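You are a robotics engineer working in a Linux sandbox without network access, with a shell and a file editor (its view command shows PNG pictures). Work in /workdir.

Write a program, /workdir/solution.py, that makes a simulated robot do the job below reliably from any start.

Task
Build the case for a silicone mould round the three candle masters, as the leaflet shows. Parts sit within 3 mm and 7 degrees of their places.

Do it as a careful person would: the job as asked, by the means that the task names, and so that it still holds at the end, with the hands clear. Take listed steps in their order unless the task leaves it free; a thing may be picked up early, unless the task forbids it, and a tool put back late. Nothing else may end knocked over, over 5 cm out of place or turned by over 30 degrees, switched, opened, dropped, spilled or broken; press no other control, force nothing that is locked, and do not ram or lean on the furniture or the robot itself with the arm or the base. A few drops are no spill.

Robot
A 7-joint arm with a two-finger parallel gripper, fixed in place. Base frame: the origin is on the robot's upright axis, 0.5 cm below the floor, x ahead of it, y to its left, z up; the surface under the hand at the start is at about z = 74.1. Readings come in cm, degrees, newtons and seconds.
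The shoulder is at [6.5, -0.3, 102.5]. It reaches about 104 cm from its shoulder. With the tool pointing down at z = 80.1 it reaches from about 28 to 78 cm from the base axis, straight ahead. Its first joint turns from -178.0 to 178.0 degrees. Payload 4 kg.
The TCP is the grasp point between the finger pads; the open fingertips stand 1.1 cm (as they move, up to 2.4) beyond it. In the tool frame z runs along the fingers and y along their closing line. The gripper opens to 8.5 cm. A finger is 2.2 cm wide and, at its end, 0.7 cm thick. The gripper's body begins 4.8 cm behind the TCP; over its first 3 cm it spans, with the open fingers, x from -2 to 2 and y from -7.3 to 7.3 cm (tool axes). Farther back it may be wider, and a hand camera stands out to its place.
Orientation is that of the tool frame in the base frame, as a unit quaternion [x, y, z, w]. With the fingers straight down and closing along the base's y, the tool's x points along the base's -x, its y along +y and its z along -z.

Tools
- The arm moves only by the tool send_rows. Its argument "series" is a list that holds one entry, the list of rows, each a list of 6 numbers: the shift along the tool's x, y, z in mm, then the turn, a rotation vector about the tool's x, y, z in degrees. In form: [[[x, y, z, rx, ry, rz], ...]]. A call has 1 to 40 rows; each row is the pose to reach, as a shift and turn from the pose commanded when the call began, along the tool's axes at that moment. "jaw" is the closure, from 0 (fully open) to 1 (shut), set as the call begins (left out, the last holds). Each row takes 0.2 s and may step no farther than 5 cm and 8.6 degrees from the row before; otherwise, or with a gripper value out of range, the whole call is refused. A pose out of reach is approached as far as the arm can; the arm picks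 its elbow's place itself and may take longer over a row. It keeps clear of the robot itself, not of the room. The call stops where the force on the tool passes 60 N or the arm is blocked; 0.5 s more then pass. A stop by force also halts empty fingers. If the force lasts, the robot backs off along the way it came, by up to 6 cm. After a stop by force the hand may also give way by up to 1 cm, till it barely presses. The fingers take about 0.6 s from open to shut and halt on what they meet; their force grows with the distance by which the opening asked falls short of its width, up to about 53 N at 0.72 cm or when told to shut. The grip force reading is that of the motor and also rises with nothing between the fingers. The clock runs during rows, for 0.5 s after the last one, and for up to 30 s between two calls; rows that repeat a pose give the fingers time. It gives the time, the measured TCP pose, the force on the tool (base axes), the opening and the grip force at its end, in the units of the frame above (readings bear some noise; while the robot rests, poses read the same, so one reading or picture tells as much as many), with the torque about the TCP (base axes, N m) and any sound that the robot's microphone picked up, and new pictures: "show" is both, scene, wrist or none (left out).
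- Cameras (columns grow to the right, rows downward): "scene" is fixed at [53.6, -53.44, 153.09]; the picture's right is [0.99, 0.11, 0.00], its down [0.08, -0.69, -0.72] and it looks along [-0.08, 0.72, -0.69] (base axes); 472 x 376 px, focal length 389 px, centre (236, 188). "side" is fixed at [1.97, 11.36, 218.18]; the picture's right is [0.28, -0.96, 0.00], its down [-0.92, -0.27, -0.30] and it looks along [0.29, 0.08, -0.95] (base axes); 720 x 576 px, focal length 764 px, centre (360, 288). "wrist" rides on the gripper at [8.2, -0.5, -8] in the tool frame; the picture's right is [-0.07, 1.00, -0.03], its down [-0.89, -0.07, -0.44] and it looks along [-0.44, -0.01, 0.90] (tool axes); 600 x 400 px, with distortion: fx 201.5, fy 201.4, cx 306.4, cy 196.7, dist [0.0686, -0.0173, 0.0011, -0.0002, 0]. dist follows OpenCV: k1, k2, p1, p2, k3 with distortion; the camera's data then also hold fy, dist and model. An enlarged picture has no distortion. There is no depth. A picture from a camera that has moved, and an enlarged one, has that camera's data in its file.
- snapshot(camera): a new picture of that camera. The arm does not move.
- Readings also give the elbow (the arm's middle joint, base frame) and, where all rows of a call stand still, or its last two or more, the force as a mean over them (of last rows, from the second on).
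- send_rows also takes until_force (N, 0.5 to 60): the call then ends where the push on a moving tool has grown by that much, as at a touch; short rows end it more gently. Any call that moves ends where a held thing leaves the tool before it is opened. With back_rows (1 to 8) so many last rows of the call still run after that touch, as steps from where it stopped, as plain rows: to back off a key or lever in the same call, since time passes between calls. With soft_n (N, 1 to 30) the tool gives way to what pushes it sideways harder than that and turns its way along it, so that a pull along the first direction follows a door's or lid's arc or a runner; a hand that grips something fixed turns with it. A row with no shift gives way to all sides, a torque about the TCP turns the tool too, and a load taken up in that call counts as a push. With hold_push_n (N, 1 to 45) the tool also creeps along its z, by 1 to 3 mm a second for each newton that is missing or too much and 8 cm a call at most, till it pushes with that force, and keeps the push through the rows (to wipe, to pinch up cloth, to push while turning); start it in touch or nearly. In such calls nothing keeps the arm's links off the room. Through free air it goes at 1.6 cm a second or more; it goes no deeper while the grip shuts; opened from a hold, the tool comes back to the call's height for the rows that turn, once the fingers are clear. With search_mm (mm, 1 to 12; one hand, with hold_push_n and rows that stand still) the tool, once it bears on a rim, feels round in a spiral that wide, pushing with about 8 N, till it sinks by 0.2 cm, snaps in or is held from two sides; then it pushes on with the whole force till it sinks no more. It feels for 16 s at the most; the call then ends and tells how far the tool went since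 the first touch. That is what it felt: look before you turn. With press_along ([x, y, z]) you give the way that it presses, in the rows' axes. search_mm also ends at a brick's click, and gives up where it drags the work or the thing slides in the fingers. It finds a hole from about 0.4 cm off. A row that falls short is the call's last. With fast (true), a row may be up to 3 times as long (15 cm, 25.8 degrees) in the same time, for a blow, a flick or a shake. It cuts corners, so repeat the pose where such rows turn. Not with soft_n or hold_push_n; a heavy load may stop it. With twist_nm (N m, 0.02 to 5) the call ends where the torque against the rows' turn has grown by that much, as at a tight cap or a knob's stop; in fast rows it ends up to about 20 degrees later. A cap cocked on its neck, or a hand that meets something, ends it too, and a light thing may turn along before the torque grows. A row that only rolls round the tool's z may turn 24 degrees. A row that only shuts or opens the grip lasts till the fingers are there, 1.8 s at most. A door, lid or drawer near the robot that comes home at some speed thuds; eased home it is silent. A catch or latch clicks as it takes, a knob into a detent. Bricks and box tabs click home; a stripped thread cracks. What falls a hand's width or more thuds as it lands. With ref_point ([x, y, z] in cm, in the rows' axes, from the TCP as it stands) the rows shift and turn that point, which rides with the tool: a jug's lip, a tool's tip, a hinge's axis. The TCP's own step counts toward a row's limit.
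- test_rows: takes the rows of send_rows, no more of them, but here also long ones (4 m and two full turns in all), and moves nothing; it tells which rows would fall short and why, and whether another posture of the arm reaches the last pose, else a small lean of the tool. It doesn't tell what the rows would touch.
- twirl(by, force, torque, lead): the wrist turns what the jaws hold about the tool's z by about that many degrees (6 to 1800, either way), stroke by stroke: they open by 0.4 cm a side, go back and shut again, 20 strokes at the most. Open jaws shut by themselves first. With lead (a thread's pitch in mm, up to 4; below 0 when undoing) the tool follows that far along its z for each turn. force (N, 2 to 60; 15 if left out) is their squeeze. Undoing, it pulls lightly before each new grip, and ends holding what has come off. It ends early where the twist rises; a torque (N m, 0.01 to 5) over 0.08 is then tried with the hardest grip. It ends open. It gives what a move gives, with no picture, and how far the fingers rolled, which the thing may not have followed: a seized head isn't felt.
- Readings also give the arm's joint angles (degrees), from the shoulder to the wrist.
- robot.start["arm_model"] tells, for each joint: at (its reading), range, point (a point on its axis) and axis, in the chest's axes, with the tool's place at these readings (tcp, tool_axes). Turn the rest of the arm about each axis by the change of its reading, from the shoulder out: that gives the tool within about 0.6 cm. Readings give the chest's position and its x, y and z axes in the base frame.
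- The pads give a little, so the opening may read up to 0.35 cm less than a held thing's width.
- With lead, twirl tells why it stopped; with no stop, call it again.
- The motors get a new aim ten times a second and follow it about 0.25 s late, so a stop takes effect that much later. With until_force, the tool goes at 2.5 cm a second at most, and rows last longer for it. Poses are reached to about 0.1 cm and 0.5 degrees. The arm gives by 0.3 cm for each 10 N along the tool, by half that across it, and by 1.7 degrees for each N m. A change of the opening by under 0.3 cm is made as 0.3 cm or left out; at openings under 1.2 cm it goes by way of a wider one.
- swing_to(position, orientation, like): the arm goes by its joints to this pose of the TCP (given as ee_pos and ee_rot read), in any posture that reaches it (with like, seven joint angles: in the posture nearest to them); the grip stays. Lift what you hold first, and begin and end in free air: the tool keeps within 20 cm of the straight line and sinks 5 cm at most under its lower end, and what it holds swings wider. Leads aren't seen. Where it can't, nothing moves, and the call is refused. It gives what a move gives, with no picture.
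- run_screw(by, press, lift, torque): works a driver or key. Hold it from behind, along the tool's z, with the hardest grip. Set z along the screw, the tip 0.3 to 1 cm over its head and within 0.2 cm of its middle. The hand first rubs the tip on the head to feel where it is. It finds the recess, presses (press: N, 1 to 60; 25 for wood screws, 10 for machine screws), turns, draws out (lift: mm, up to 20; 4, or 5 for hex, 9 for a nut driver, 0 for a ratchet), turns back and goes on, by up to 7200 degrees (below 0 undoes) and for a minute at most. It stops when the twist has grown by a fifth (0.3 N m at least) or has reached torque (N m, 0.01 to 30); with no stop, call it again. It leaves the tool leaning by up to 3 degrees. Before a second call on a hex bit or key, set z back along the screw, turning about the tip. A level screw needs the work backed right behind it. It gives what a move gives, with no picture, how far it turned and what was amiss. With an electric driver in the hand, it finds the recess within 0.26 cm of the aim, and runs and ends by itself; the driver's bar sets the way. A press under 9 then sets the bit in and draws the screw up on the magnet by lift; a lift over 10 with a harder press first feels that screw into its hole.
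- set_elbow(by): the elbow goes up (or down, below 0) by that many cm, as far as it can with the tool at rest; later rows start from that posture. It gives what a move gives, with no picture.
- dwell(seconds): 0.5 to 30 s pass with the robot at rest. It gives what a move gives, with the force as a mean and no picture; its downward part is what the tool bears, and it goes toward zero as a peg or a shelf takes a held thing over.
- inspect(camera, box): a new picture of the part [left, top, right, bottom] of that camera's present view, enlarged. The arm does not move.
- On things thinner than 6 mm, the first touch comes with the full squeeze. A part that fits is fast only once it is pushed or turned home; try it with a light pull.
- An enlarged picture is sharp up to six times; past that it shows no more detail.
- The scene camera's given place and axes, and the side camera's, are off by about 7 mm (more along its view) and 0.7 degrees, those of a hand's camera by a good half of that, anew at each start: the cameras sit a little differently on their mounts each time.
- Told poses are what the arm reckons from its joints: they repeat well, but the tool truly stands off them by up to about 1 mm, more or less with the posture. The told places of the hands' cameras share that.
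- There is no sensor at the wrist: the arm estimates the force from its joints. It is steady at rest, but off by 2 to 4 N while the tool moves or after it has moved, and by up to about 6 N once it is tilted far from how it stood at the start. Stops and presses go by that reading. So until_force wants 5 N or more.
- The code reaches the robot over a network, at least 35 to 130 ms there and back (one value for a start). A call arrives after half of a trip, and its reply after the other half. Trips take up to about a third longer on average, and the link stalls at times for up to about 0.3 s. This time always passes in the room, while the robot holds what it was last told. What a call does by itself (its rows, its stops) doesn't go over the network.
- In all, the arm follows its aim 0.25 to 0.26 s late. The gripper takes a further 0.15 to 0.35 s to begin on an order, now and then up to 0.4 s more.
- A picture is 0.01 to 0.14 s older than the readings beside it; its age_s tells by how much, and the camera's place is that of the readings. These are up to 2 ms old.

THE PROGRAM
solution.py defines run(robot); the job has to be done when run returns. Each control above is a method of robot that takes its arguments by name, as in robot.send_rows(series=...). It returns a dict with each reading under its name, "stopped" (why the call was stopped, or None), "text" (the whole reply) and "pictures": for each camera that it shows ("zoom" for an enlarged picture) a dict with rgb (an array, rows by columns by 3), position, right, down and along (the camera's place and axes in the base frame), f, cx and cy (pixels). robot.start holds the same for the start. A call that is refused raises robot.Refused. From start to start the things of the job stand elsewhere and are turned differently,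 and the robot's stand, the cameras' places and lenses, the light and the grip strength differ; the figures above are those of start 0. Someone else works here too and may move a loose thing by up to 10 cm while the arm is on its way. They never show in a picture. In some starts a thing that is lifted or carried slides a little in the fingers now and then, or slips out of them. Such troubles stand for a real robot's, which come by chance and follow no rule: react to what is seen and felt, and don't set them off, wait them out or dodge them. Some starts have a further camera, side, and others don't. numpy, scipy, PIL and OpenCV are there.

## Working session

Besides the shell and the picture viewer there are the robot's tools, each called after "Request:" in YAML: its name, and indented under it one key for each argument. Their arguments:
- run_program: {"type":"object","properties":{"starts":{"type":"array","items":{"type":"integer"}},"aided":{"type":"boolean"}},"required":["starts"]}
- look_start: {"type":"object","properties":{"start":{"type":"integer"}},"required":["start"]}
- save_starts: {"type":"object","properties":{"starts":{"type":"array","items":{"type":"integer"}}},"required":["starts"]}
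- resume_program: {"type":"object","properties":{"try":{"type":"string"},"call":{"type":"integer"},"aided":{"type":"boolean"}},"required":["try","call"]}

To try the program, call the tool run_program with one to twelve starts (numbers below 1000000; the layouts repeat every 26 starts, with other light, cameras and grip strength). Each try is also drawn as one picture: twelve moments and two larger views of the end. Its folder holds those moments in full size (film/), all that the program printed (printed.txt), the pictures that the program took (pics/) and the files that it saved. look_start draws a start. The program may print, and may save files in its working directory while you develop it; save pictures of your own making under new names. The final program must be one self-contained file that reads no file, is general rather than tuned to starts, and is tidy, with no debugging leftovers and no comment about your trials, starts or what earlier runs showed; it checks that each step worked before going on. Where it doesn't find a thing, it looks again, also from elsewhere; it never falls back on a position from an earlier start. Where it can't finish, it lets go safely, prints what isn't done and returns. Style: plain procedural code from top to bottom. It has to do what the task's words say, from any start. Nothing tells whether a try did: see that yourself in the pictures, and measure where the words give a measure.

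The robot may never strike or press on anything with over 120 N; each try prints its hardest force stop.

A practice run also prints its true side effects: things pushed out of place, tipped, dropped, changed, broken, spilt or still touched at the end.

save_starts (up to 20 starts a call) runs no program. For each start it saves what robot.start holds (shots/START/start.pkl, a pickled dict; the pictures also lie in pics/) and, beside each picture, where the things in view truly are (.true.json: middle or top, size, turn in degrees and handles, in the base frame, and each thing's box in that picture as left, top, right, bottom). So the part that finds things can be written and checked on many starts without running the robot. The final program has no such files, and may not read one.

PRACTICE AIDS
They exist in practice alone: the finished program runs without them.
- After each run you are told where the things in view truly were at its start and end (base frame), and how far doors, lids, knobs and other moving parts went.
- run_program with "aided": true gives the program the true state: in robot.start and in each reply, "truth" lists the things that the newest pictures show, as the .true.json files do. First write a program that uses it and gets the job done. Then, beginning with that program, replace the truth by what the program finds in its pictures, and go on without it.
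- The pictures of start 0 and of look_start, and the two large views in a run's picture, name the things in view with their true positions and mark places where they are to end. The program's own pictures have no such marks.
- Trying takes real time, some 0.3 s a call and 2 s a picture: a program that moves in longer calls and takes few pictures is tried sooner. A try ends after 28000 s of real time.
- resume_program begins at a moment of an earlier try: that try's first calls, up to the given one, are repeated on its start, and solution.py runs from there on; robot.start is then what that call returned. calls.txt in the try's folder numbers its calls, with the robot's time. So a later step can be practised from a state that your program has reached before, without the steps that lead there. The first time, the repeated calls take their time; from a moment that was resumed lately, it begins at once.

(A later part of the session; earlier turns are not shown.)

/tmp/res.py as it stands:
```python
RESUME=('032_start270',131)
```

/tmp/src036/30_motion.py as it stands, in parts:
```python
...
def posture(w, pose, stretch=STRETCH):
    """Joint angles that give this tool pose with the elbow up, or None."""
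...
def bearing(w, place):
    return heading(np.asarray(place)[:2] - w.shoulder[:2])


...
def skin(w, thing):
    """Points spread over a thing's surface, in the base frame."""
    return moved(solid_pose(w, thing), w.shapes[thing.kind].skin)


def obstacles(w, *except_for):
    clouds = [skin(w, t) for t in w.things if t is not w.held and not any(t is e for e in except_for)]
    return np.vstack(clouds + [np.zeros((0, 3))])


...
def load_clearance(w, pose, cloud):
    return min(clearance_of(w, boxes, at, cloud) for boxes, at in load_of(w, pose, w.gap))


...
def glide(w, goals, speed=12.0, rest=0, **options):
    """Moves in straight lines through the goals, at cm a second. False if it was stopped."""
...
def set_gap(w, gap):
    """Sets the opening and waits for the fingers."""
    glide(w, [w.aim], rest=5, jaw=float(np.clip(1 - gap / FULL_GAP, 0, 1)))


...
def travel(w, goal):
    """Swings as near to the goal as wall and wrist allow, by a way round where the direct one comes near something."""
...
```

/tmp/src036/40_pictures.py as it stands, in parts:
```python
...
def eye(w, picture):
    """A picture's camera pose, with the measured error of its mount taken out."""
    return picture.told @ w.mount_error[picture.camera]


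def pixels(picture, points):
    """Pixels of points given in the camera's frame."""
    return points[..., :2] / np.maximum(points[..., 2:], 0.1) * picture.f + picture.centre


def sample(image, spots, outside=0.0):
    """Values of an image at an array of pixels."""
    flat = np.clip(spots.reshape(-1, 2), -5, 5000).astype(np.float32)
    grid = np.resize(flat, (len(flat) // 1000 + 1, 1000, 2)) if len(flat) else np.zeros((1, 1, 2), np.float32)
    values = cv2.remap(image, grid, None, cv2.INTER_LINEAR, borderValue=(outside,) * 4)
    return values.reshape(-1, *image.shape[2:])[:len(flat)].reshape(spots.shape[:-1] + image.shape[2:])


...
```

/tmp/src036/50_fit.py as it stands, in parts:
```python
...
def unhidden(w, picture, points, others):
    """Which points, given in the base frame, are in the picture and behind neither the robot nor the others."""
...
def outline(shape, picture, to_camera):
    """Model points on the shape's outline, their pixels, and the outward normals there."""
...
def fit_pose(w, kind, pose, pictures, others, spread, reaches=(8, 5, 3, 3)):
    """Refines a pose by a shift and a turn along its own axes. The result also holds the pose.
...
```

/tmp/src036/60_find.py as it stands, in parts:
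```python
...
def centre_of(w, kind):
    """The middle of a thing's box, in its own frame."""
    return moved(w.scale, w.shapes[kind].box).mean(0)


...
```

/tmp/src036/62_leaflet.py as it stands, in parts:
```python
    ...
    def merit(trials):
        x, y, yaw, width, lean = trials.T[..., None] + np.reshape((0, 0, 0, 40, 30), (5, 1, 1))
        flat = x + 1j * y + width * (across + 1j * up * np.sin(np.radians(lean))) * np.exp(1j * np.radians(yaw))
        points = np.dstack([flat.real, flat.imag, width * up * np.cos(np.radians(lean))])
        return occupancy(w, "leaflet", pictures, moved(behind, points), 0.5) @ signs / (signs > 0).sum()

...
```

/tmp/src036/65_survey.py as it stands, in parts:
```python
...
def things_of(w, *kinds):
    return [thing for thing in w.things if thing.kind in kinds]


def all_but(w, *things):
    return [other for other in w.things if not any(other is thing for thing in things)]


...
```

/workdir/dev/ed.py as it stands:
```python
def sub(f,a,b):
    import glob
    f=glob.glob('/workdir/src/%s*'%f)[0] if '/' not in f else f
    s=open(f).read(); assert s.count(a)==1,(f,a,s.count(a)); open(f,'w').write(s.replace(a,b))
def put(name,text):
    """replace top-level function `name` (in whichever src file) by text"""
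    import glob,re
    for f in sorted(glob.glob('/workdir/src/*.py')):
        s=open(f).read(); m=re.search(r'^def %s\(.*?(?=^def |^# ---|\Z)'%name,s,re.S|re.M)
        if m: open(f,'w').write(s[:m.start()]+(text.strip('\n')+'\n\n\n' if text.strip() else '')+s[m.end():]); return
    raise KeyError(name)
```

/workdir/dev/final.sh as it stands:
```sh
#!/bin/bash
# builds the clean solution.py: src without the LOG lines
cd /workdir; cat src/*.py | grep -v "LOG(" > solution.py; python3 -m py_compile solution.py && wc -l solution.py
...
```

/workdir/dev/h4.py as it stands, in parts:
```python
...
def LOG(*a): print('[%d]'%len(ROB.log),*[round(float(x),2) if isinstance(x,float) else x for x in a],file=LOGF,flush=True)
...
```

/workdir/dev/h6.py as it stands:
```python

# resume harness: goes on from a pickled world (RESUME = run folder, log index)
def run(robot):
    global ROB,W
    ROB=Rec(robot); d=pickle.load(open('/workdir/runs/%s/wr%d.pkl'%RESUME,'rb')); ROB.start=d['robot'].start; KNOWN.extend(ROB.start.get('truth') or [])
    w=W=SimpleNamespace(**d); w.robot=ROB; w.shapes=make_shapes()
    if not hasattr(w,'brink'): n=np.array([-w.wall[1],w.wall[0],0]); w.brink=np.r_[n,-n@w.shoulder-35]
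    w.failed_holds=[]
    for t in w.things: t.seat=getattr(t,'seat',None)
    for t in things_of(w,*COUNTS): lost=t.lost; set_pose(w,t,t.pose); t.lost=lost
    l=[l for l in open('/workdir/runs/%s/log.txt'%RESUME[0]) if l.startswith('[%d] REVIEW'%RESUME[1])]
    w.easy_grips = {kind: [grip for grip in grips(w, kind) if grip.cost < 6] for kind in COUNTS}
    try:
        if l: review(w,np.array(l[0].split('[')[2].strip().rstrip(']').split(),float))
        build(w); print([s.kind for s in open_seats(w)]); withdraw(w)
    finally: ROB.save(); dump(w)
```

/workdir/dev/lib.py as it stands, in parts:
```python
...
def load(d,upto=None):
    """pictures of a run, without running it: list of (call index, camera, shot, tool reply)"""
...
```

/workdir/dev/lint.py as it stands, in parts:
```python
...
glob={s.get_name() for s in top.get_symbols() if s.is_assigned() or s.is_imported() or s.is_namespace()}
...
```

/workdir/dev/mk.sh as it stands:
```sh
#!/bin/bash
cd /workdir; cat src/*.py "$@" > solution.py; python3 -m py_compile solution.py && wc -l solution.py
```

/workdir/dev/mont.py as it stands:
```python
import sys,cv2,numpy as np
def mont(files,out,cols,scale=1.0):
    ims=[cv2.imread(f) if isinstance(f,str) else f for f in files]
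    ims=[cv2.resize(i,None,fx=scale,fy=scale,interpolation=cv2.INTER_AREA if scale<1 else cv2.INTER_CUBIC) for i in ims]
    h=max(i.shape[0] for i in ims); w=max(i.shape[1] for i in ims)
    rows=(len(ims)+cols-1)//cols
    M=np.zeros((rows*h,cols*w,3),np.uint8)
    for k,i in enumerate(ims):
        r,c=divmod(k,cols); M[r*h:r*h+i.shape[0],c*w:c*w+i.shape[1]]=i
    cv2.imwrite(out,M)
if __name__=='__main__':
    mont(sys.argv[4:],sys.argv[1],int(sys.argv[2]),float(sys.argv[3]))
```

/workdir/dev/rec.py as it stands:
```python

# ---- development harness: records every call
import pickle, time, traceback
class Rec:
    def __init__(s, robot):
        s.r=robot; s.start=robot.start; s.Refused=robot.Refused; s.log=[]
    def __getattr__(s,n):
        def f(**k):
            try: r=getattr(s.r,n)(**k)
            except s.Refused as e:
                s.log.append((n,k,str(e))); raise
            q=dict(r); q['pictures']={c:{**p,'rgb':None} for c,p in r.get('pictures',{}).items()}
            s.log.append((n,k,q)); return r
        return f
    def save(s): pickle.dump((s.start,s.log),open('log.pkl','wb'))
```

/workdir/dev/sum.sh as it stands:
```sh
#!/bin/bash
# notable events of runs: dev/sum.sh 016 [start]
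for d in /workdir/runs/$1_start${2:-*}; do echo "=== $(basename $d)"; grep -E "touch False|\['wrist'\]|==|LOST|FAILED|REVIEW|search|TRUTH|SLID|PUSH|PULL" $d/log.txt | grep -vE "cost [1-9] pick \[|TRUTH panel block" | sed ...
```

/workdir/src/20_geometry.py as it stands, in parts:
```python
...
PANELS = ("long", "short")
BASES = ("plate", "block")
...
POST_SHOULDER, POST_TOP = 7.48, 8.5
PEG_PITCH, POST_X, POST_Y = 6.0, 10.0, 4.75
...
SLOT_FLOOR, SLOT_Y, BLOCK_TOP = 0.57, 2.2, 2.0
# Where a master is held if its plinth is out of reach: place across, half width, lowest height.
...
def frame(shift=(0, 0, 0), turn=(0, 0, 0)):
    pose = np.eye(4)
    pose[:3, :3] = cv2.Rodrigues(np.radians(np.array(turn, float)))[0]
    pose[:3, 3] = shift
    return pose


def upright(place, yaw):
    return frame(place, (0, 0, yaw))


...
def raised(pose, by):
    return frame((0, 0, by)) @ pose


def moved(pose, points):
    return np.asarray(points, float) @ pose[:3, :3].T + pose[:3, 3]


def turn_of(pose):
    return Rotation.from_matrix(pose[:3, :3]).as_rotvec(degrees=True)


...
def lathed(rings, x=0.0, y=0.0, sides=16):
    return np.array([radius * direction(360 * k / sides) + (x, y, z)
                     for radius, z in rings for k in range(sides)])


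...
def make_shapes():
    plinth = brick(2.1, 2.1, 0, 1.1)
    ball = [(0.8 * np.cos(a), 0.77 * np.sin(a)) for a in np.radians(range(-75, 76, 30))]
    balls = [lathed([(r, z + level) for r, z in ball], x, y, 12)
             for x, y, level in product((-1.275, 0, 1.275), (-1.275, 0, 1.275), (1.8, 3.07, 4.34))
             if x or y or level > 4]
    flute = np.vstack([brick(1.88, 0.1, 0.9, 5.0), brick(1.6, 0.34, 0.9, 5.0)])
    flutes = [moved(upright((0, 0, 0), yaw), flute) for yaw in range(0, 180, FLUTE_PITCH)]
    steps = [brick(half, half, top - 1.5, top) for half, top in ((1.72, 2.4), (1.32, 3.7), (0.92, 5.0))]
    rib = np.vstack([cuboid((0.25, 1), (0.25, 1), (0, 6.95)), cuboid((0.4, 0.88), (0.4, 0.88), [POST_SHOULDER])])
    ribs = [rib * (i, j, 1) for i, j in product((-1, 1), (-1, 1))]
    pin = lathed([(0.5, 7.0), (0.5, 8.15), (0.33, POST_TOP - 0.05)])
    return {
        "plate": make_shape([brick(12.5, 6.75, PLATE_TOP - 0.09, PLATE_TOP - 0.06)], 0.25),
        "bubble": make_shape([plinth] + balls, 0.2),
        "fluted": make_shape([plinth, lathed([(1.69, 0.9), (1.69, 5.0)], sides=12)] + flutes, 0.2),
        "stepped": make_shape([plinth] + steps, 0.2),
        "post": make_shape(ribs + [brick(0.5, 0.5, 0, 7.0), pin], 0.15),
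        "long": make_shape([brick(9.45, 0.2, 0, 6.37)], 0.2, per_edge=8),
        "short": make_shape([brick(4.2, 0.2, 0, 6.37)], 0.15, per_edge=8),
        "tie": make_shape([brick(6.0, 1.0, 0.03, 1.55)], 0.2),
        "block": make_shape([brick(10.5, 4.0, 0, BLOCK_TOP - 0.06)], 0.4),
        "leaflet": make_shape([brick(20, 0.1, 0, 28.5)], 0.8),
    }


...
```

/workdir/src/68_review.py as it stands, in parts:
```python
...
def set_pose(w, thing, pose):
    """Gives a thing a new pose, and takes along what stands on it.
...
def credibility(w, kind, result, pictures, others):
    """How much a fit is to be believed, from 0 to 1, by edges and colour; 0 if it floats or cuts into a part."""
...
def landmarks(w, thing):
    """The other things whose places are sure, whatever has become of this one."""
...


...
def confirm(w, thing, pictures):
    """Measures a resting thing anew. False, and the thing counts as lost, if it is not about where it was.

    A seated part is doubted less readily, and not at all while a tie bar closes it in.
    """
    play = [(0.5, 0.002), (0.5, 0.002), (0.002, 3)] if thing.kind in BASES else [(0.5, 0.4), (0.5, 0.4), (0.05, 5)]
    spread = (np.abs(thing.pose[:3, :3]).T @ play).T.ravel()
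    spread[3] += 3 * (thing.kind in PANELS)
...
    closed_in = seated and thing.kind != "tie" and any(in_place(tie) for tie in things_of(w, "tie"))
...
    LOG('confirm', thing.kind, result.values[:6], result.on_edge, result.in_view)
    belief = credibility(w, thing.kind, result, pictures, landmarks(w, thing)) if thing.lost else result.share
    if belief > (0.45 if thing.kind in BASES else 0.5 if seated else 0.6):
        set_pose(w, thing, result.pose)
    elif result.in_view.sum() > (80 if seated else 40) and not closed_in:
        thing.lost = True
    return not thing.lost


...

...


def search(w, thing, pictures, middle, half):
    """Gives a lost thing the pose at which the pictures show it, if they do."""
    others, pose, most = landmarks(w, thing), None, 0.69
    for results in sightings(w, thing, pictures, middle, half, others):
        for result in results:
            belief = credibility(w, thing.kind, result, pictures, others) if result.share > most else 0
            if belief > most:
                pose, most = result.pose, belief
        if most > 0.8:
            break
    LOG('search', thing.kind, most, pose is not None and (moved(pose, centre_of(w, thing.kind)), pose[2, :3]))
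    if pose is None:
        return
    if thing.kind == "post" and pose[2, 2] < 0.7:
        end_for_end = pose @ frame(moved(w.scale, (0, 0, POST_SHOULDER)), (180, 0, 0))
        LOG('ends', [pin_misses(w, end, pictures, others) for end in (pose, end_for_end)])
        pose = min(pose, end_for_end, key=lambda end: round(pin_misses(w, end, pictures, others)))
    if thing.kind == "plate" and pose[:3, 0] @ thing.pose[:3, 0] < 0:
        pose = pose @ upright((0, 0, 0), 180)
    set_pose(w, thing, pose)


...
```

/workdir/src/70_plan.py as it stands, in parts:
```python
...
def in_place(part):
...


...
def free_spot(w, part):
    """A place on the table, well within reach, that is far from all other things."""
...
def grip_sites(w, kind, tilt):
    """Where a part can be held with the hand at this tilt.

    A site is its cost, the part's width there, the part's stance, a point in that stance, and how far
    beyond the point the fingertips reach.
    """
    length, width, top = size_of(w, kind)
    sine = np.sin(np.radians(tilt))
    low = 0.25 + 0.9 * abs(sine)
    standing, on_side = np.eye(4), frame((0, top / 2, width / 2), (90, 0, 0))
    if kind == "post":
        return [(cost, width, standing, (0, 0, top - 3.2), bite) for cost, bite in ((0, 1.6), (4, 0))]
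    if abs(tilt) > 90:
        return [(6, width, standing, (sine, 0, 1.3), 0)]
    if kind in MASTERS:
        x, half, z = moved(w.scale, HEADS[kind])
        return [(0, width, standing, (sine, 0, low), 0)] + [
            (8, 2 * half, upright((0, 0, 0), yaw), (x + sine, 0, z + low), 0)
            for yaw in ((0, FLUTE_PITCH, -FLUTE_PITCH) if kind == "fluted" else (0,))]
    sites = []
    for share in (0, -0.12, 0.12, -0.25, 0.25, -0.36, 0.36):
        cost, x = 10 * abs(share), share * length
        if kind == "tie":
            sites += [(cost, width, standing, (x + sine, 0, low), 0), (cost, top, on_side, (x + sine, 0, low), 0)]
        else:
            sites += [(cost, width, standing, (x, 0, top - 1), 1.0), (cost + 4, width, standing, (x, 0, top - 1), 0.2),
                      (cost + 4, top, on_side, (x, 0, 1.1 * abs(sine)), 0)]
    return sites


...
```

```bash
cd /workdir; python3 - <<'E'
import sys; sys.path.insert(0,'dev')
from ed import *
sub('68','''    if result.share < (0.65 if seated else 0.8):
        wider = fit_pose(w, thing.kind, thing.pose, pictures, all_but(w, thing), spread, (20, 14, 9, 6, 4))
        result = wider if wider.share > result.share + 0.07 else result
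''','''    trials = [(0, (20, 14, 9, 6, 4))] if result.share < (0.65 if seated else 0.8) else []
    if thing.kind == "fluted" and not seated:
        trials += [(twist, (9, 6, 4, 3)) for twist in (-FLUTE_PITCH, FLUTE_PITCH)]
    rivals = [fit_pose(w, thing.kind, thing.pose @ frame(turn=(0, 0, twist)), pictures, others, spread, reaches)
              for twist, reaches in trials]
    result = max([result] + rivals, key=lambda rival: rival.share + 0.07 * (rival is result))
''')
sub('68','''    result = fit_pose(w, thing.kind, thing.pose, pictures, all_but(w, thing), spread, (6, 4, 3))
    seated = in_place(thing)
''','''    others, seated = all_but(w, thing), in_place(thing)
    result = fit_pose(w, thing.kind, thing.pose, pictures, others, spread, (6, 4, 3))
''')
sub('20','PEG_PITCH, POST_X, POST_Y = 6.0, 10.0, 4.75\n','PEG_PITCH, POST_X, POST_Y = 6.0, 10.0, 4.75\nFLUTE_PITCH = 30\n')
sub('20','for yaw in range(0, 180, 30)]','for yaw in range(0, 180, FLUTE_PITCH)]')
sub('70','((0, 30, -30) if kind == "fluted"','((0, FLUTE_PITCH, -FLUTE_PITCH) if kind == "fluted"')
sub('68','''def search(w, thing''','''def hole_contrast(w, pose, pictures, others):
    """How much the pictures show a tie bar at this pose to change colour where its holes would be."""
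    contrasts = [0.0]
    for picture, x, (z, side) in product(pictures, (-POST_Y, POST_Y), ((0.03, -1), (1.55, 1))):
        points = moved(pose @ w.scale, [lathed([(0.3, z)], place) for place in (x, 0.7 * x)]).reshape(-1, 3)
        sight = eye(w, picture)[:3, 3] - points[0]
        if side * pose[:3, 2] @ sight > 0.4 * norm(sight) and unhidden(w, picture, points, others).all():
            hole, bar = np.split(sample(picture.rgb, pixels(picture, moved(inv(eye(w, picture)), points))), 2)
            contrasts.append(norm(hole - bar) / (norm(bar) + 1))
    return np.mean(contrasts)


def search(w, thing''')
E
dev/final.sh; cat > dev/t42.py <<'E'
from lib import *
import re,lib
lib.LOG=lambda *a:0
R=[];F=[]
for d in sorted(sum([glob.glob('runs/%s_start*'%r) for r in sys.argv[1:]],[])):
    w,pic,out,log=load(d); vars(w).update(pickle.load(open(d+'/w0.pkl','rb'))); w.held=None; L=open(d+'/log.txt').read()
    n=int(re.findall(r'\[(\d+)\] confirm fluted',L)[0]); P=[pic(j) for j in range(len(out)) if out[j][0] in(n-2,n-1)]
    t=things_of(w,'fluted')[0]; p0=t.pose
    for tw in (0,30,-30,26,-34):
        t.pose=p0@upright((0,0,0),tw); t.lost=False; ok=confirm(w,t,P); F.append((ok,turn_of(inv(p0)@t.pose)[2]))
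    for f in glob.glob(d+'/wr*.pkl'):
        n=int(re.findall(r'wr(\d+)',f)[0]); vars(w).update(pickle.load(open(f,'rb'))); w.held=None
        P=[]
        for j in range(len(out)):
            if out[j][0]>=n and not (P and P[-1].camera=='scene'): P.append(pic(j))
        for t in things_of(w,'tie'):
            o=all_but(w,t); r=fit_pose(w,'tie',t.pose,P,o,(.3,.3,.1,2,2,2))
            if r.share<.7 or r.in_view.sum()<200: continue
            c=centre_of(w,'tie'); rolled=r.pose@frame(c,(90,0,0))@frame(-c)
            R.append((hole_contrast(w,r.pose,P,o),hole_contrast(w,rolled,P,o),in_place(t)))
F=np.array(F); print('fluted ok',F[:,0].mean(),'max yaw err',np.sort(abs(F[:,1]))[-4:])
R=np.array(R)
for s in (0,1):
    v=R[R[:,2]==s]; print('seated',s,len(v),np.percentile(v[:,0],[0,10,50]),np.percentile(v[:,1],[50,90,100]),'wrong',(v[:,1]>v[:,0]).sum())
E
python3 dev/t42.py 030 032 034 035
```

```text
1997 solution.py
unused globals ['hole_contrast']
suspect words [] blank runs 0
fluted ok 1.0 max yaw err [1.44 1.46 1.48 1.53]
seated 0 24 [0.32 0.48 0.58] [0.03 0.05 0.06] wrong 0
seated 1 92 [0.45 0.52 0.56] [0.   0.   0.02] wrong 0
```

```bash
cd /workdir; python3 - <<'E'
import sys,re; sys.path.insert(0,'dev')
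from ed import *
s=open('src/68_review.py').read(); hc=re.search(r'^def hole_contrast\(.*?(?=^def )',s,re.S|re.M).group(0)
put('hole_contrast','')
put('confirm',hc+'''def lookalikes(w, thing):
    """Other poses in which a thing would have nearly the same outline."""
    if thing.kind == "fluted":
        return [thing.pose @ frame(turn=(0, 0, twist)) for twist in (-FLUTE_PITCH, FLUTE_PITCH)]
    if thing.kind == "tie":
        centre = centre_of(w, "tie")
        rolled = SimpleNamespace(kind="tie", pose=thing.pose @ frame(centre, (90, 0, 0)) @ frame(-centre))
        return [raised(rolled.pose, skin(w, thing)[:, 2].min() - skin(w, rolled)[:, 2].min())]
    return []


def refit(w, thing, pose, pictures, reaches):
    """Fits a resting thing near this pose, from which it may have slid and turned. The result also holds a merit."""
    play = [(0.5, 0.002), (0.5, 0.002), (0.002, 3)] if thing.kind in BASES else [(0.5, 0.4), (0.5, 0.4), (0.05, 5)]
    spread = (np.abs(pose[:3, :3]).T @ play).T.ravel()
    spread[3] += 3 * (thing.kind in PANELS)
    others = all_but(w, thing)
    result = fit_pose(w, thing.kind, pose, pictures, others, spread, reaches)
    result.merit = result.share + (hole_contrast(w, result.pose, pictures, others) if thing.kind == "tie" else 0)
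    return result


def confirm(w, thing, pictures):
    """Measures a resting thing anew. False, and the thing counts as lost, if it is not about where it was.

    A seated part is doubted less readily, and not at all while a tie bar closes it in.
    """
    seated = in_place(thing)
    closed_in = seated and thing.kind != "tie" and any(in_place(tie) for tie in things_of(w, "tie"))
    result = refit(w, thing, thing.pose, pictures, (6, 4, 3))
    rivals = [] if seated else [refit(w, thing, pose, pictures, (9, 6, 4, 3)) for pose in lookalikes(w, thing)]
    if result.share < (0.65 if seated else 0.8):
        rivals.append(refit(w, thing, thing.pose, pictures, (20, 14, 9, 6, 4)))
    result.merit += 0.07
    result = max([result] + rivals, key=lambda rival: rival.merit)
    LOG('confirm', thing.kind, result.values[:6], result.on_edge, result.in_view, 'LOOKALIKE' * bool(norm(turn_of(inv(thing.pose) @ result.pose)) > 20))
    belief = credibility(w, thing.kind, result, pictures, landmarks(w, thing)) if thing.lost else result.share
    if belief > (0.45 if thing.kind in BASES else 0.5 if seated else 0.6):
        set_pose(w, thing, result.pose)
    elif result.in_view.sum() > (80 if seated else 40) and not closed_in:
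        thing.lost = True
    return not thing.lost
''')
E
dev/final.sh; sed -i 's/|PUSH|PULL"/|PUSH|PULL|LOOKALIKE"/' dev/sum.sh; cat dev/h5.py; ls dev/h*.py; cat dev/res.sh
```

```text
2015 solution.py
unused globals []
suspect words [] blank runs 0

# drop harness: lets go of chosen parts just after they were lifted
DROP={'bubble':1,'fluted':1,'stepped':1,'post':2,'tie':2}
DROPPED=[]
_mg=measure_grip
def measure_grip(w,error=np.eye(4)):
    p=w.held; rng=np.random.default_rng(int(w.reply['time_s']*10))
    if DROP.get(p.kind,0)>0 and not any(p is q for q in DROPPED):
        DROP[p.kind]-=1; DROPPED.append(p)
        goal=frame((*rng.normal(0,.4,2),0))@w.aim
        if p.kind in MASTERS+('tie',): goal=off_wall(w,goal@frame(turn=(rng.choice([-1,1])*48,0,0)))
        glide(w,[within_reach(w,goal)]); set_gap(w,w.gap+.6); set_gap(w,0); LOG('LOST by harness',p.kind)
        return False
    return _mg(w,error)
dev/h0.py
dev/h1.py
dev/h2.py
dev/h3.py
dev/h4.py
dev/h5.py
dev/h6.py
#!/bin/bash
# dev/res.sh RUN LOGINDEX [extra.py]: builds a resume program, prints the call to resume at
cd /workdir; echo "RESUME=('$1',$2)" > /tmp/res.py; dev/mk.sh dev/rec.py dev/h4.py /tmp/res.py dev/h6.py $3
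python3 -c "
import pickle; s,l=pickle.load(open('runs/$1/log.pkl','rb')); print('call',sum(not isinstance(r,str) for n,k,r in l[:$2]))"
```

```bash
cd /workdir; cat > dev/h7.py <<'E'

# drop harness: lets each tie fall rolled, over the free spot
DROPPED=[]
_pd=put_down
def put_down(w,rest):
    p=w.held
    if p.kind=='tie' and not DROPPED:
        DROPPED.append(p); spot=free_spot(w,p); cloud=obstacles(w)
        for yaw,roll in product((90,-90,45,-45,0),(66,-66)):
            goal=upright(spot+(0,0,6.5),bearing(w,spot)+yaw)@frame(turn=(roll,0,0))@inv(w.grip.pose)
            high=raised(goal,9)
            if posture(w,goal) is not None and posture(w,high) is not None and load_clearance(w,goal,cloud)>1.5 and travel(w,high):
                glide(w,[goal],until_force=8); set_gap(w,w.gap+3); glide(w,[high]); set_gap(w,0); LOG('LOST by harness',p.kind); return False
    return _pd(w,rest)
E
dev/mk.sh dev/rec.py dev/h4.py dev/h7.py
```

```text
2098 solution.py
```

Request:
run_program:
  starts: [300,308,292,299]
  aided: true

```text
start 300: the program ran to its end; ended at 746 s after 441 calls; force stops 0; side effects: none; picture: runs/037_start300/film.png
truly, at the start (base frame, cm): mould case plate middle [39.3, 53.6, 76.7], turned -89.0 degrees; corner post middle [35.1, 31.9, 80.0], turned -40.0 degrees; corner post middle [38.6, 27.3, 80.0], turned -34.0 degrees; corner post middle [57.9, 19.3, 80.0], turned -63.0 degrees; corner post middle [59.7, 23.4, 80.0], turned -49.0 degrees; bubble candle master middle [31.0, 80.9, 78.2], turned -38.0 degrees; fluted candle master middle [14.5, 57.6, 78.2], turned 0.0 degrees; stepped candle master middle [3.8, 64.0, 78.2], turned 43.0 degrees; long wall panel middle [23.4, 78.6, 79.5], turned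 140.0 degrees; short wall panel middle [20.9, 75.6, 79.5], turned 140.0 degrees; tie bar middle [13.3, 69.3, 76.3], turned -10.0 degrees; long wall panel middle [58.0, 44.2, 79.5], turned 160.0 degrees; short wall panel middle [56.6, 40.5, 79.5], turned 160.0 degrees; tie bar middle [42.5, 29.5, 76.3], turned 38.0 degrees; panel block middle [22.1, 77.1, 76.5], turned -40.0 degrees
truly, at the end (base frame, cm): mould case plate middle [39.3, 53.6, 76.7], turned -89.0 degrees; corner post middle [43.5, 62.6, 80.9], turned 1.0 degrees; corner post middle [43.7, 44.7, 80.9], turned 91.0 degrees; corner post middle [35.0, 62.5, 80.9], turned -89.0 degrees; corner post middle [35.2, 44.6, 80.9], turned 1.0 degrees; bubble candle master middle [39.3, 58.9, 79.9], turned 1.0 degrees; fluted candle master middle [39.4, 53.6, 80.0], turned 1.0 degrees; stepped candle master middle [39.4, 48.2, 79.9], turned 90.0 degrees; long wall panel middle [35.1, 53.6, 80.6], turned 90.0 degrees; short wall panel middle [39.4, 44.6, 80.6], turned 1.0 degrees; tie bar middle [39.4, 44.6, 85.3], turned -89.0 degrees; long wall panel middle [43.7, 53.6, 80.6], turned -89.0 degrees; short wall panel middle [39.3, 62.6, 80.6], turned -179.0 degrees; tie bar middle [39.2, 62.6, 85.3], turned -89.0 degrees; panel block middle [22.2, 77.2, 76.5], turned -40.0 degrees
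The case is built.

start 308: the program ran to its end; ended at 712 s after 455 calls; force stops 0; side effects: none; picture: runs/037_start308/film.png
truly, at the start (base frame, cm): mould case plate middle [46.8, 20.4, 85.9], turned -136.0 degrees; corner post middle [52.4, 7.1, 89.4], turned -27.0 degrees; corner post middle [20.6, 43.2, 89.4], turned -57.0 degrees; corner post middle [57.1, -0.5, 89.4], turned -82.0 degrees; corner post middle [40.1, 32.7, 89.4], turned -87.0 degrees; bubble candle master middle [44.3, 56.9, 87.5], turned 118.0 degrees; fluted candle master middle [69.8, -6.5, 87.5], turned -133.0 degrees; stepped candle master middle [58.6, 5.8, 87.5], turned 164.0 degrees; long wall panel middle [30.8, 56.8, 88.9], turned 128.0 degrees; short wall panel middle [27.0, 53.8, 88.9], turned 128.0 degrees; tie bar middle [14.9, 54.0, 85.5], turned 10.0 degrees; long wall panel middle [73.5, 8.0, 88.9], turned 140.0 degrees; short wall panel middle [70.4, 4.4, 88.9], turned 140.0 degrees; tie bar middle [88.2, 18.4, 85.5], turned 58.0 degrees
truly, at the end (base frame, cm): mould case plate middle [46.8, 20.4, 85.9], turned -136.0 degrees; corner post middle [58.1, 24.3, 90.3], turned 44.0 degrees; corner post middle [42.6, 9.2, 90.3], turned -46.0 degrees; corner post middle [50.9, 31.7, 90.3], turned -46.0 degrees; corner post middle [35.4, 16.5, 90.3], turned -46.0 degrees; bubble candle master middle [51.5, 25.0, 89.3], turned 134.0 degrees; fluted candle master middle [46.7, 20.4, 89.4], turned -46.0 degrees; stepped candle master middle [42.1, 15.8, 89.3], turned -136.0 degrees; long wall panel middle [50.4, 16.8, 90.0], turned -136.0 degrees; short wall panel middle [54.5, 28.0, 90.0], turned -46.0 degrees; tie bar middle [54.6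, 28.0, 95.0], turned 44.0 degrees; long wall panel middle [43.2, 24.2, 90.0], turned -136.0 degrees; short wall panel middle [39.0, 12.8, 90.0], turned 135.0 degrees; tie bar middle [39.0, 12.9, 95.0], turned 44.0 degrees
The case is built.

start 292: the program ran to its end; ended at 708 s after 437 calls; force stops 0; side effects: none; picture: runs/037_start292/film.png
truly, at the start (base frame, cm): mould case plate middle [28.4, 43.4, 75.8], turned 95.0 degrees; corner post middle [49.1, 27.3, 78.6], turned -7.0 degrees; corner post middle [47.9, 20.4, 78.6], turned -47.0 degrees; corner post middle [55.2, 22.4, 78.6], turned -40.0 degrees; corner post middle [46.7, 12.9, 78.6], turned -8.0 degrees; bubble candle master middle [5.6, 45.1, 77.0], turned 134.0 degrees; fluted candle master middle [-0.7, 78.0, 77.1], turned 171.0 degrees; stepped candle master middle [-18.8, 57.9, 77.0], turned 11.0 degrees; long wall panel middle [3.4, 63.4, 78.2], turned 133.0 degrees; short wall panel middle [-0.2, 60.0, 78.2], turned 133.0 degrees; tie bar middle [16.6, 69.0, 75.4], turned -164.0 degrees; long wall panel middle [60.0, 35.5, 78.2], turned 148.0 degrees; short wall panel middle [57.4, 31.2, 78.2], turned 148.0 degrees; tie bar middle [64.7, 7.0, 75.4], turned 39.0 degrees; leaflet middle [56.1, 58.4, 87.3], turned -41.0 degrees; panel block middle [1.6, 61.7, 75.6], turned -47.0 degrees
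truly, at the end (base frame, cm): mould case plate middle [28.4, 43.4, 75.8], turned 95.0 degrees; corner post middle [24.1, 31.6, 79.4], turned 95.0 degrees; corner post middle [32.8, 55.2, 79.4], turned 5.0 degrees; corner post middle [22.0, 54.1, 79.4], turned 5.0 degrees; corner post middle [34.8, 32.6, 79.4], turned -85.0 degrees; bubble candle master middle [27.8, 50.2, 78.5], turned 95.0 degrees; fluted candle master middle [28.4, 43.4, 78.6], turned 95.0 degrees; stepped candle master middle [29.0, 36.6, 78.5], turned 6.0 degrees; long wall panel middle [23.1, 42.8, 79.1], turned 95.0 degrees; short wall panel middle [29.5, 32.1, 79.1], turned 5.0 degrees; tie bar middle [29.5, 32.0, 83.2], turned 95.0 degrees; long wall panel middle [33.8, 43.8, 79.1], turned -85.0 degrees; short wall panel middle [27.4, 54.6, 79.1], turned -175.0 degrees; tie bar middle [27.4, 54.7, 83.2], turned -85.0 degrees; leaflet middle [56.1, 58.4, 87.3], turned -41.0 degrees; panel block middle [1.6, 61.7, 75.6], turned -47.0 degrees
The case is built.

start 299: the program ran to its end; ended at 711 s after 420 calls; force stops 0; side effects: none; picture: runs/037_start299/film.png
truly, at the start (base frame, cm): mould case plate middle [49.3, 33.3, 76.3], turned -171.0 degrees; corner post middle [52.5, 24.9, 79.6], turned -54.0 degrees; corner post middle [48.8, 0.7, 79.6], turned -43.0 degrees; corner post middle [54.6, 9.0, 79.6], turned -59.0 degrees; corner post middle [74.5, -3.9, 79.6], turned -39.0 degrees; bubble candle master middle [21.2, 53.2, 77.8], turned 79.0 degrees; fluted candle master middle [18.4, 46.4, 77.8], turned -158.0 degrees; stepped candle master middle [47.3, 52.8, 77.8], turned -147.0 degrees; long wall panel middle [37.5, 54.2, 79.1], turned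 119.0 degrees; short wall panel middle [34.1, 52.3, 79.1], turned 119.0 degrees; tie bar middle [29.4, 38.7, 75.9], turned -63.0 degrees; long wall panel middle [80.3, 14.1, 79.1], turned 119.0 degrees; short wall panel middle [76.8, 12.3, 79.1], turned 119.0 degrees; tie bar middle [59.2, -7.9, 75.9], turned 177.0 degrees; panel block middle [35.8, 53.2, 76.1], turned -61.0 degrees
truly, at the end (base frame, cm): mould case plate middle [49.4, 33.4, 76.3], turned -171.0 degrees; corner post middle [58.9, 30.5, 80.5], turned -81.0 degrees; corner post middle [57.6, 38.9, 80.5], turned 9.0 degrees; corner post middle [40.0, 36.3, 80.5], turned 9.0 degrees; corner post middle [41.2, 27.9, 80.5], turned 98.0 degrees; bubble candle master middle [44.2, 32.6, 79.5], turned 9.0 degrees; fluted candle master middle [49.4, 33.4, 79.6], turned 99.0 degrees; stepped candle master middle [54.7, 34.2, 79.5], turned -171.0 degrees; long wall panel middle [48.8, 37.6, 80.2], turned 9.0 degrees; short wall panel middle [40.6, 32.1, 80.2], turned 98.0 degrees; tie bar middle [40.6, 32.1, 84.9], turned 8.0 degrees; long wall panel middle [50.0, 29.2, 80.2], turned -171.0 degrees; short wall panel middle [58.3, 34.8, 80.2], turned -82.0 degrees; tie bar middle [58.2, 34.7, 84.9], turned 8.0 degrees; panel block middle [35.8, 53.2, 76.1], turned -61.0 degrees
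The case is built.
```

```bash
cd /workdir; dev/sum.sh 037 | grep -v REVIEW; dev/final.sh; rm -rf /tmp/src038; cp -r src /tmp/src038
```

```text
=== 037_start292
[79] == fluted 137.3 cost 12 pick [17. -0.] put [17. -0.] x-0.3 w4.3 r78 -> seat
[330] GRASP FAILED None 4.24 -0.04
[342] search tie 0.84 (([63.6 , 1.07, 75.29]), ([0., 0., 1.]))
[343] TRUTH tie bar [63.5, 1.2, 75.4] 39.0 0 z0 0.0
[360] LOST by harness tie
[360] LOST None 0.0
[375] search tie 0.81 (([54.86, 12.04, 75.26]), ([0., 0., 1.]))
[376] TRUTH tie bar [54.8, 12.0, 75.4] -28.0 180 z0 0.0
[436] TRUTH tie bar [27.4, 54.7, 83.2] -85.0 180 z0 7.8
=== 037_start299
[343] LOST by harness tie
[343] LOST None 0.0
[358] search tie 0.91 (([57.96, 23.66, 75.78]), ([0., 0., 1.]))
[419] TRUTH tie bar [40.6, 32.1, 84.9] 8.0 180 z0 9.0
=== 037_start300
[56] == bubble 100.6 cost 13 pick [25. 0.] put [25. 0.] x-1.1 w3.7 r85 -> seat
[112] GRASP FAILED row 6: SLIP 2.2 7.24
[125] search stepped 0.83 (([ 4.43, 63.44, 78.14]), ([0., 0., 1.]))
[126] TRUTH stepped [4.5, 63.4, 78.2] 44.0 0 z0 0.0
[165] hold SLID [-0.01 0.01 -0.36] [ 0.14 0.02 -0.11] [81 74] [90 77] 
[276] == long 445.5 cost 10 pick [40. 2.] put [40. 0.] x-3.0 w0.4 r81 -> seat
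[366] LOST by harness tie
[366] LOST None 0.0
[381] search tie 0.81 (([52.46, 23.04, 76.19]), ([0., 0., 1.]))
[382] TRUTH tie bar [52.5, 23.0, 76.3] -27.0 0 z0 0.0
=== 037_start308
[116] == stepped 189.2 cost 13 pick [0. 0.] put [0. 0.] x0.0 w2.0 r53 -> seat
[244] GRASP FAILED row 8: SLIP 0.0 10.73
[257] search long 0.93 (([30.79, 56.68, 88.85]), ([ 0., -0., 1.]))
[350] hold SLID [ 0.01 -0. -0.41] [-0.2 -0.04 -0.16] [113 114] [123 151] rolled
[379] LOST None 0.0
[391] search tie 0.78 (([31.54, 31.47, 85.43]), ([0., 0., 1.]))
[392] TRUTH tie bar [31.6, 31.4, 85.5] 174.0 180 z0 0.1
[454] TRUTH tie bar [54.6, 28.0, 95.0] 44.0 180 z0 9.5
2015 solution.py
unused globals []
suspect words [] blank runs 0
```

```bash
cd /workdir; cat > dev/t43.py <<'E'
from lib import *
import re
ims=[]
for d in ('037_start292','037_start308','037_start299'):
    w,pic,out,log=load(d); L=open('runs/%s/log.txt'%d).read()
    N=[int(n) for n in re.findall(r'\[(\d+)\] == tie',L)][-3:]
    for n in N[:2]:
        p=[pic(j) for j in range(len(out)) if out[j][0]>n and out[j][1]=='wrist' and out[j][0]<n+4][0]; ims.append(p.raw[:,:,::-1].copy())
mont(ims,'pics/m1.png',2)
E
python3 dev/t43.py && echo ok
```

```text
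ok
```

View /workdir/pics/m1.png

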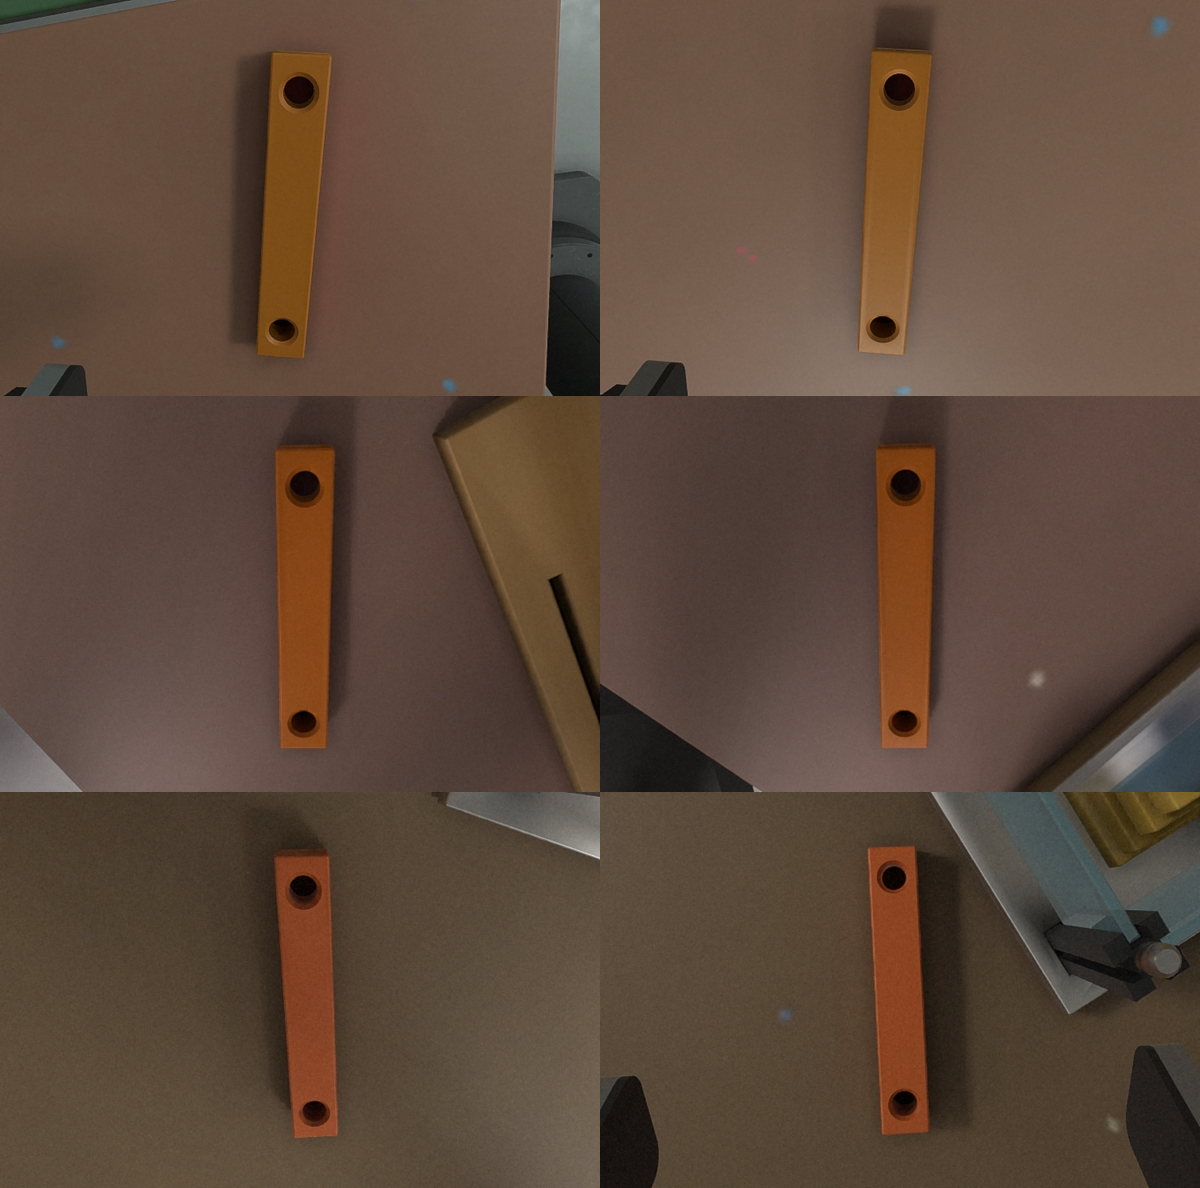

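```bash
cd /workdir; ls runs/037_start292/wr*; sed -i 's/(66,-66)/(56,-56)/; s/(0,0,6.5)/(0,0,2.6)/; s/set_gap(w,w.gap+3)/set_gap(w,w.gap+1.5)/' dev/h7.py; dev/res.sh 037_start292 333 dev/h7.py
```

```text
runs/037_start292/wr333.pkl
runs/037_start292/wr363.pkl
runs/037_start292/wr424.pkl
2115 solution.py
call 331
```

```bash
cd /workdir && ls && cat dev/final.sh && cat dev/h7.py && wc -l solution.py src/*.py
```

```text
__pycache__
dev
pics
runs
shots
solution.py
src
start0
#!/bin/bash
# builds the clean solution.py: src without the LOG lines
cd /workdir; cat src/*.py | grep -v "LOG(" > solution.py; python3 -m py_compile solution.py && wc -l solution.py
awk 'length>120{print "long line",NR,length}' solution.py; python3 dev/lint.py

# drop harness: lets each tie fall rolled, over the free spot
DROPPED=[]
_pd=put_down
def put_down(w,rest):
    p=w.held
    if p.kind=='tie' and not DROPPED:
        DROPPED.append(p); spot=free_spot(w,p); cloud=obstacles(w)
        for yaw,roll in product((90,-90,45,-45,0),(56,-56)):
            goal=upright(spot+(0,0,2.6),bearing(w,spot)+yaw)@frame(turn=(roll,0,0))@inv(w.grip.pose)
            high=raised(goal,9)
            if posture(w,goal) is not None and posture(w,high) is not None and load_clearance(w,goal,cloud)>1.5 and travel(w,high):
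                glide(w,[goal],until_force=8); set_gap(w,w.gap+1.5); glide(w,[high]); set_gap(w,0); LOG('LOST by harness',p.kind); return False
    return _pd(w,rest)
  2115 solution.py
    16 src/10_head.py
   175 src/20_geometry.py
   191 src/30_motion.py
   101 src/40_pictures.py
    69 src/45_colour.py
   117 src/50_fit.py
   118 src/55_plate.py
   111 src/60_find.py
    55 src/62_leaflet.py
    31 src/63_fallen.py
   131 src/65_survey.py
   205 src/68_review.py
   345 src/70_plan.py
   320 src/75_handle.py
    48 src/90_run.py
  4148 total
```

Request:
resume_program:
  try: "037_start292"
  call: 331
  aided: true

```text
start 292: the program ran to its end; ended at 705 s after 106 calls; force stops 0; side effects: none; picture: runs/038_start292/film.png
truly, at the start (base frame, cm): mould case plate middle [28.4, 43.4, 75.8], turned 95.0 degrees; corner post middle [49.1, 27.3, 78.6], turned -7.0 degrees; corner post middle [47.9, 20.4, 78.6], turned -47.0 degrees; corner post middle [55.2, 22.4, 78.6], turned -40.0 degrees; corner post middle [46.7, 12.9, 78.6], turned -8.0 degrees; bubble candle master middle [5.6, 45.1, 77.0], turned 134.0 degrees; fluted candle master middle [-0.7, 78.0, 77.1], turned 171.0 degrees; stepped candle master middle [-18.8, 57.9, 77.0], turned 11.0 degrees; long wall panel middle [3.4, 63.4, 78.2], turned 133.0 degrees; short wall panel middle [-0.2, 60.0, 78.2], turned 133.0 degrees; tie bar middle [16.6, 69.0, 75.4], turned -164.0 degrees; long wall panel middle [60.0, 35.5, 78.2], turned 148.0 degrees; short wall panel middle [57.4, 31.2, 78.2], turned 148.0 degrees; tie bar middle [64.7, 7.0, 75.4], turned 39.0 degrees; leaflet middle [56.1, 58.4, 87.3], turned -41.0 degrees; panel block middle [1.6, 61.7, 75.6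], turned -47.0 degrees
truly, at the end (base frame, cm): mould case plate middle [28.4, 43.4, 75.8], turned 95.0 degrees; corner post middle [24.1, 31.6, 79.4], turned 95.0 degrees; corner post middle [32.7, 55.2, 79.4], turned 5.0 degrees; corner post middle [22.0, 54.2, 79.4], turned 5.0 degrees; corner post middle [34.8, 32.6, 79.4], turned -85.0 degrees; bubble candle master middle [27.8, 50.2, 78.5], turned 95.0 degrees; fluted candle master middle [28.4, 43.4, 78.6], turned 95.0 degrees; stepped candle master middle [29.0, 36.6, 78.5], turned 5.0 degrees; long wall panel middle [23.1, 42.9, 79.1], turned 95.0 degrees; short wall panel middle [29.5, 32.0, 79.1], turned 5.0 degrees; tie bar middle [29.5, 32.0, 83.2], turned 95.0 degrees; long wall panel middle [33.8, 43.8, 79.1], turned -85.0 degrees; short wall panel middle [27.4, 54.7, 79.1], turned -175.0 degrees; tie bar middle [27.4, 54.7, 83.2], turned 95.0 degrees; leaflet middle [56.1, 58.4, 87.3], turned -41.0 degrees; panel block middle [1.5, 61.6, 75.6], turned -47.0 degrees
[]
```

```bash
cd /workdir && cat runs/038_start292/printed.txt | cut -c1-220 | head -80
```

```text
[]
```

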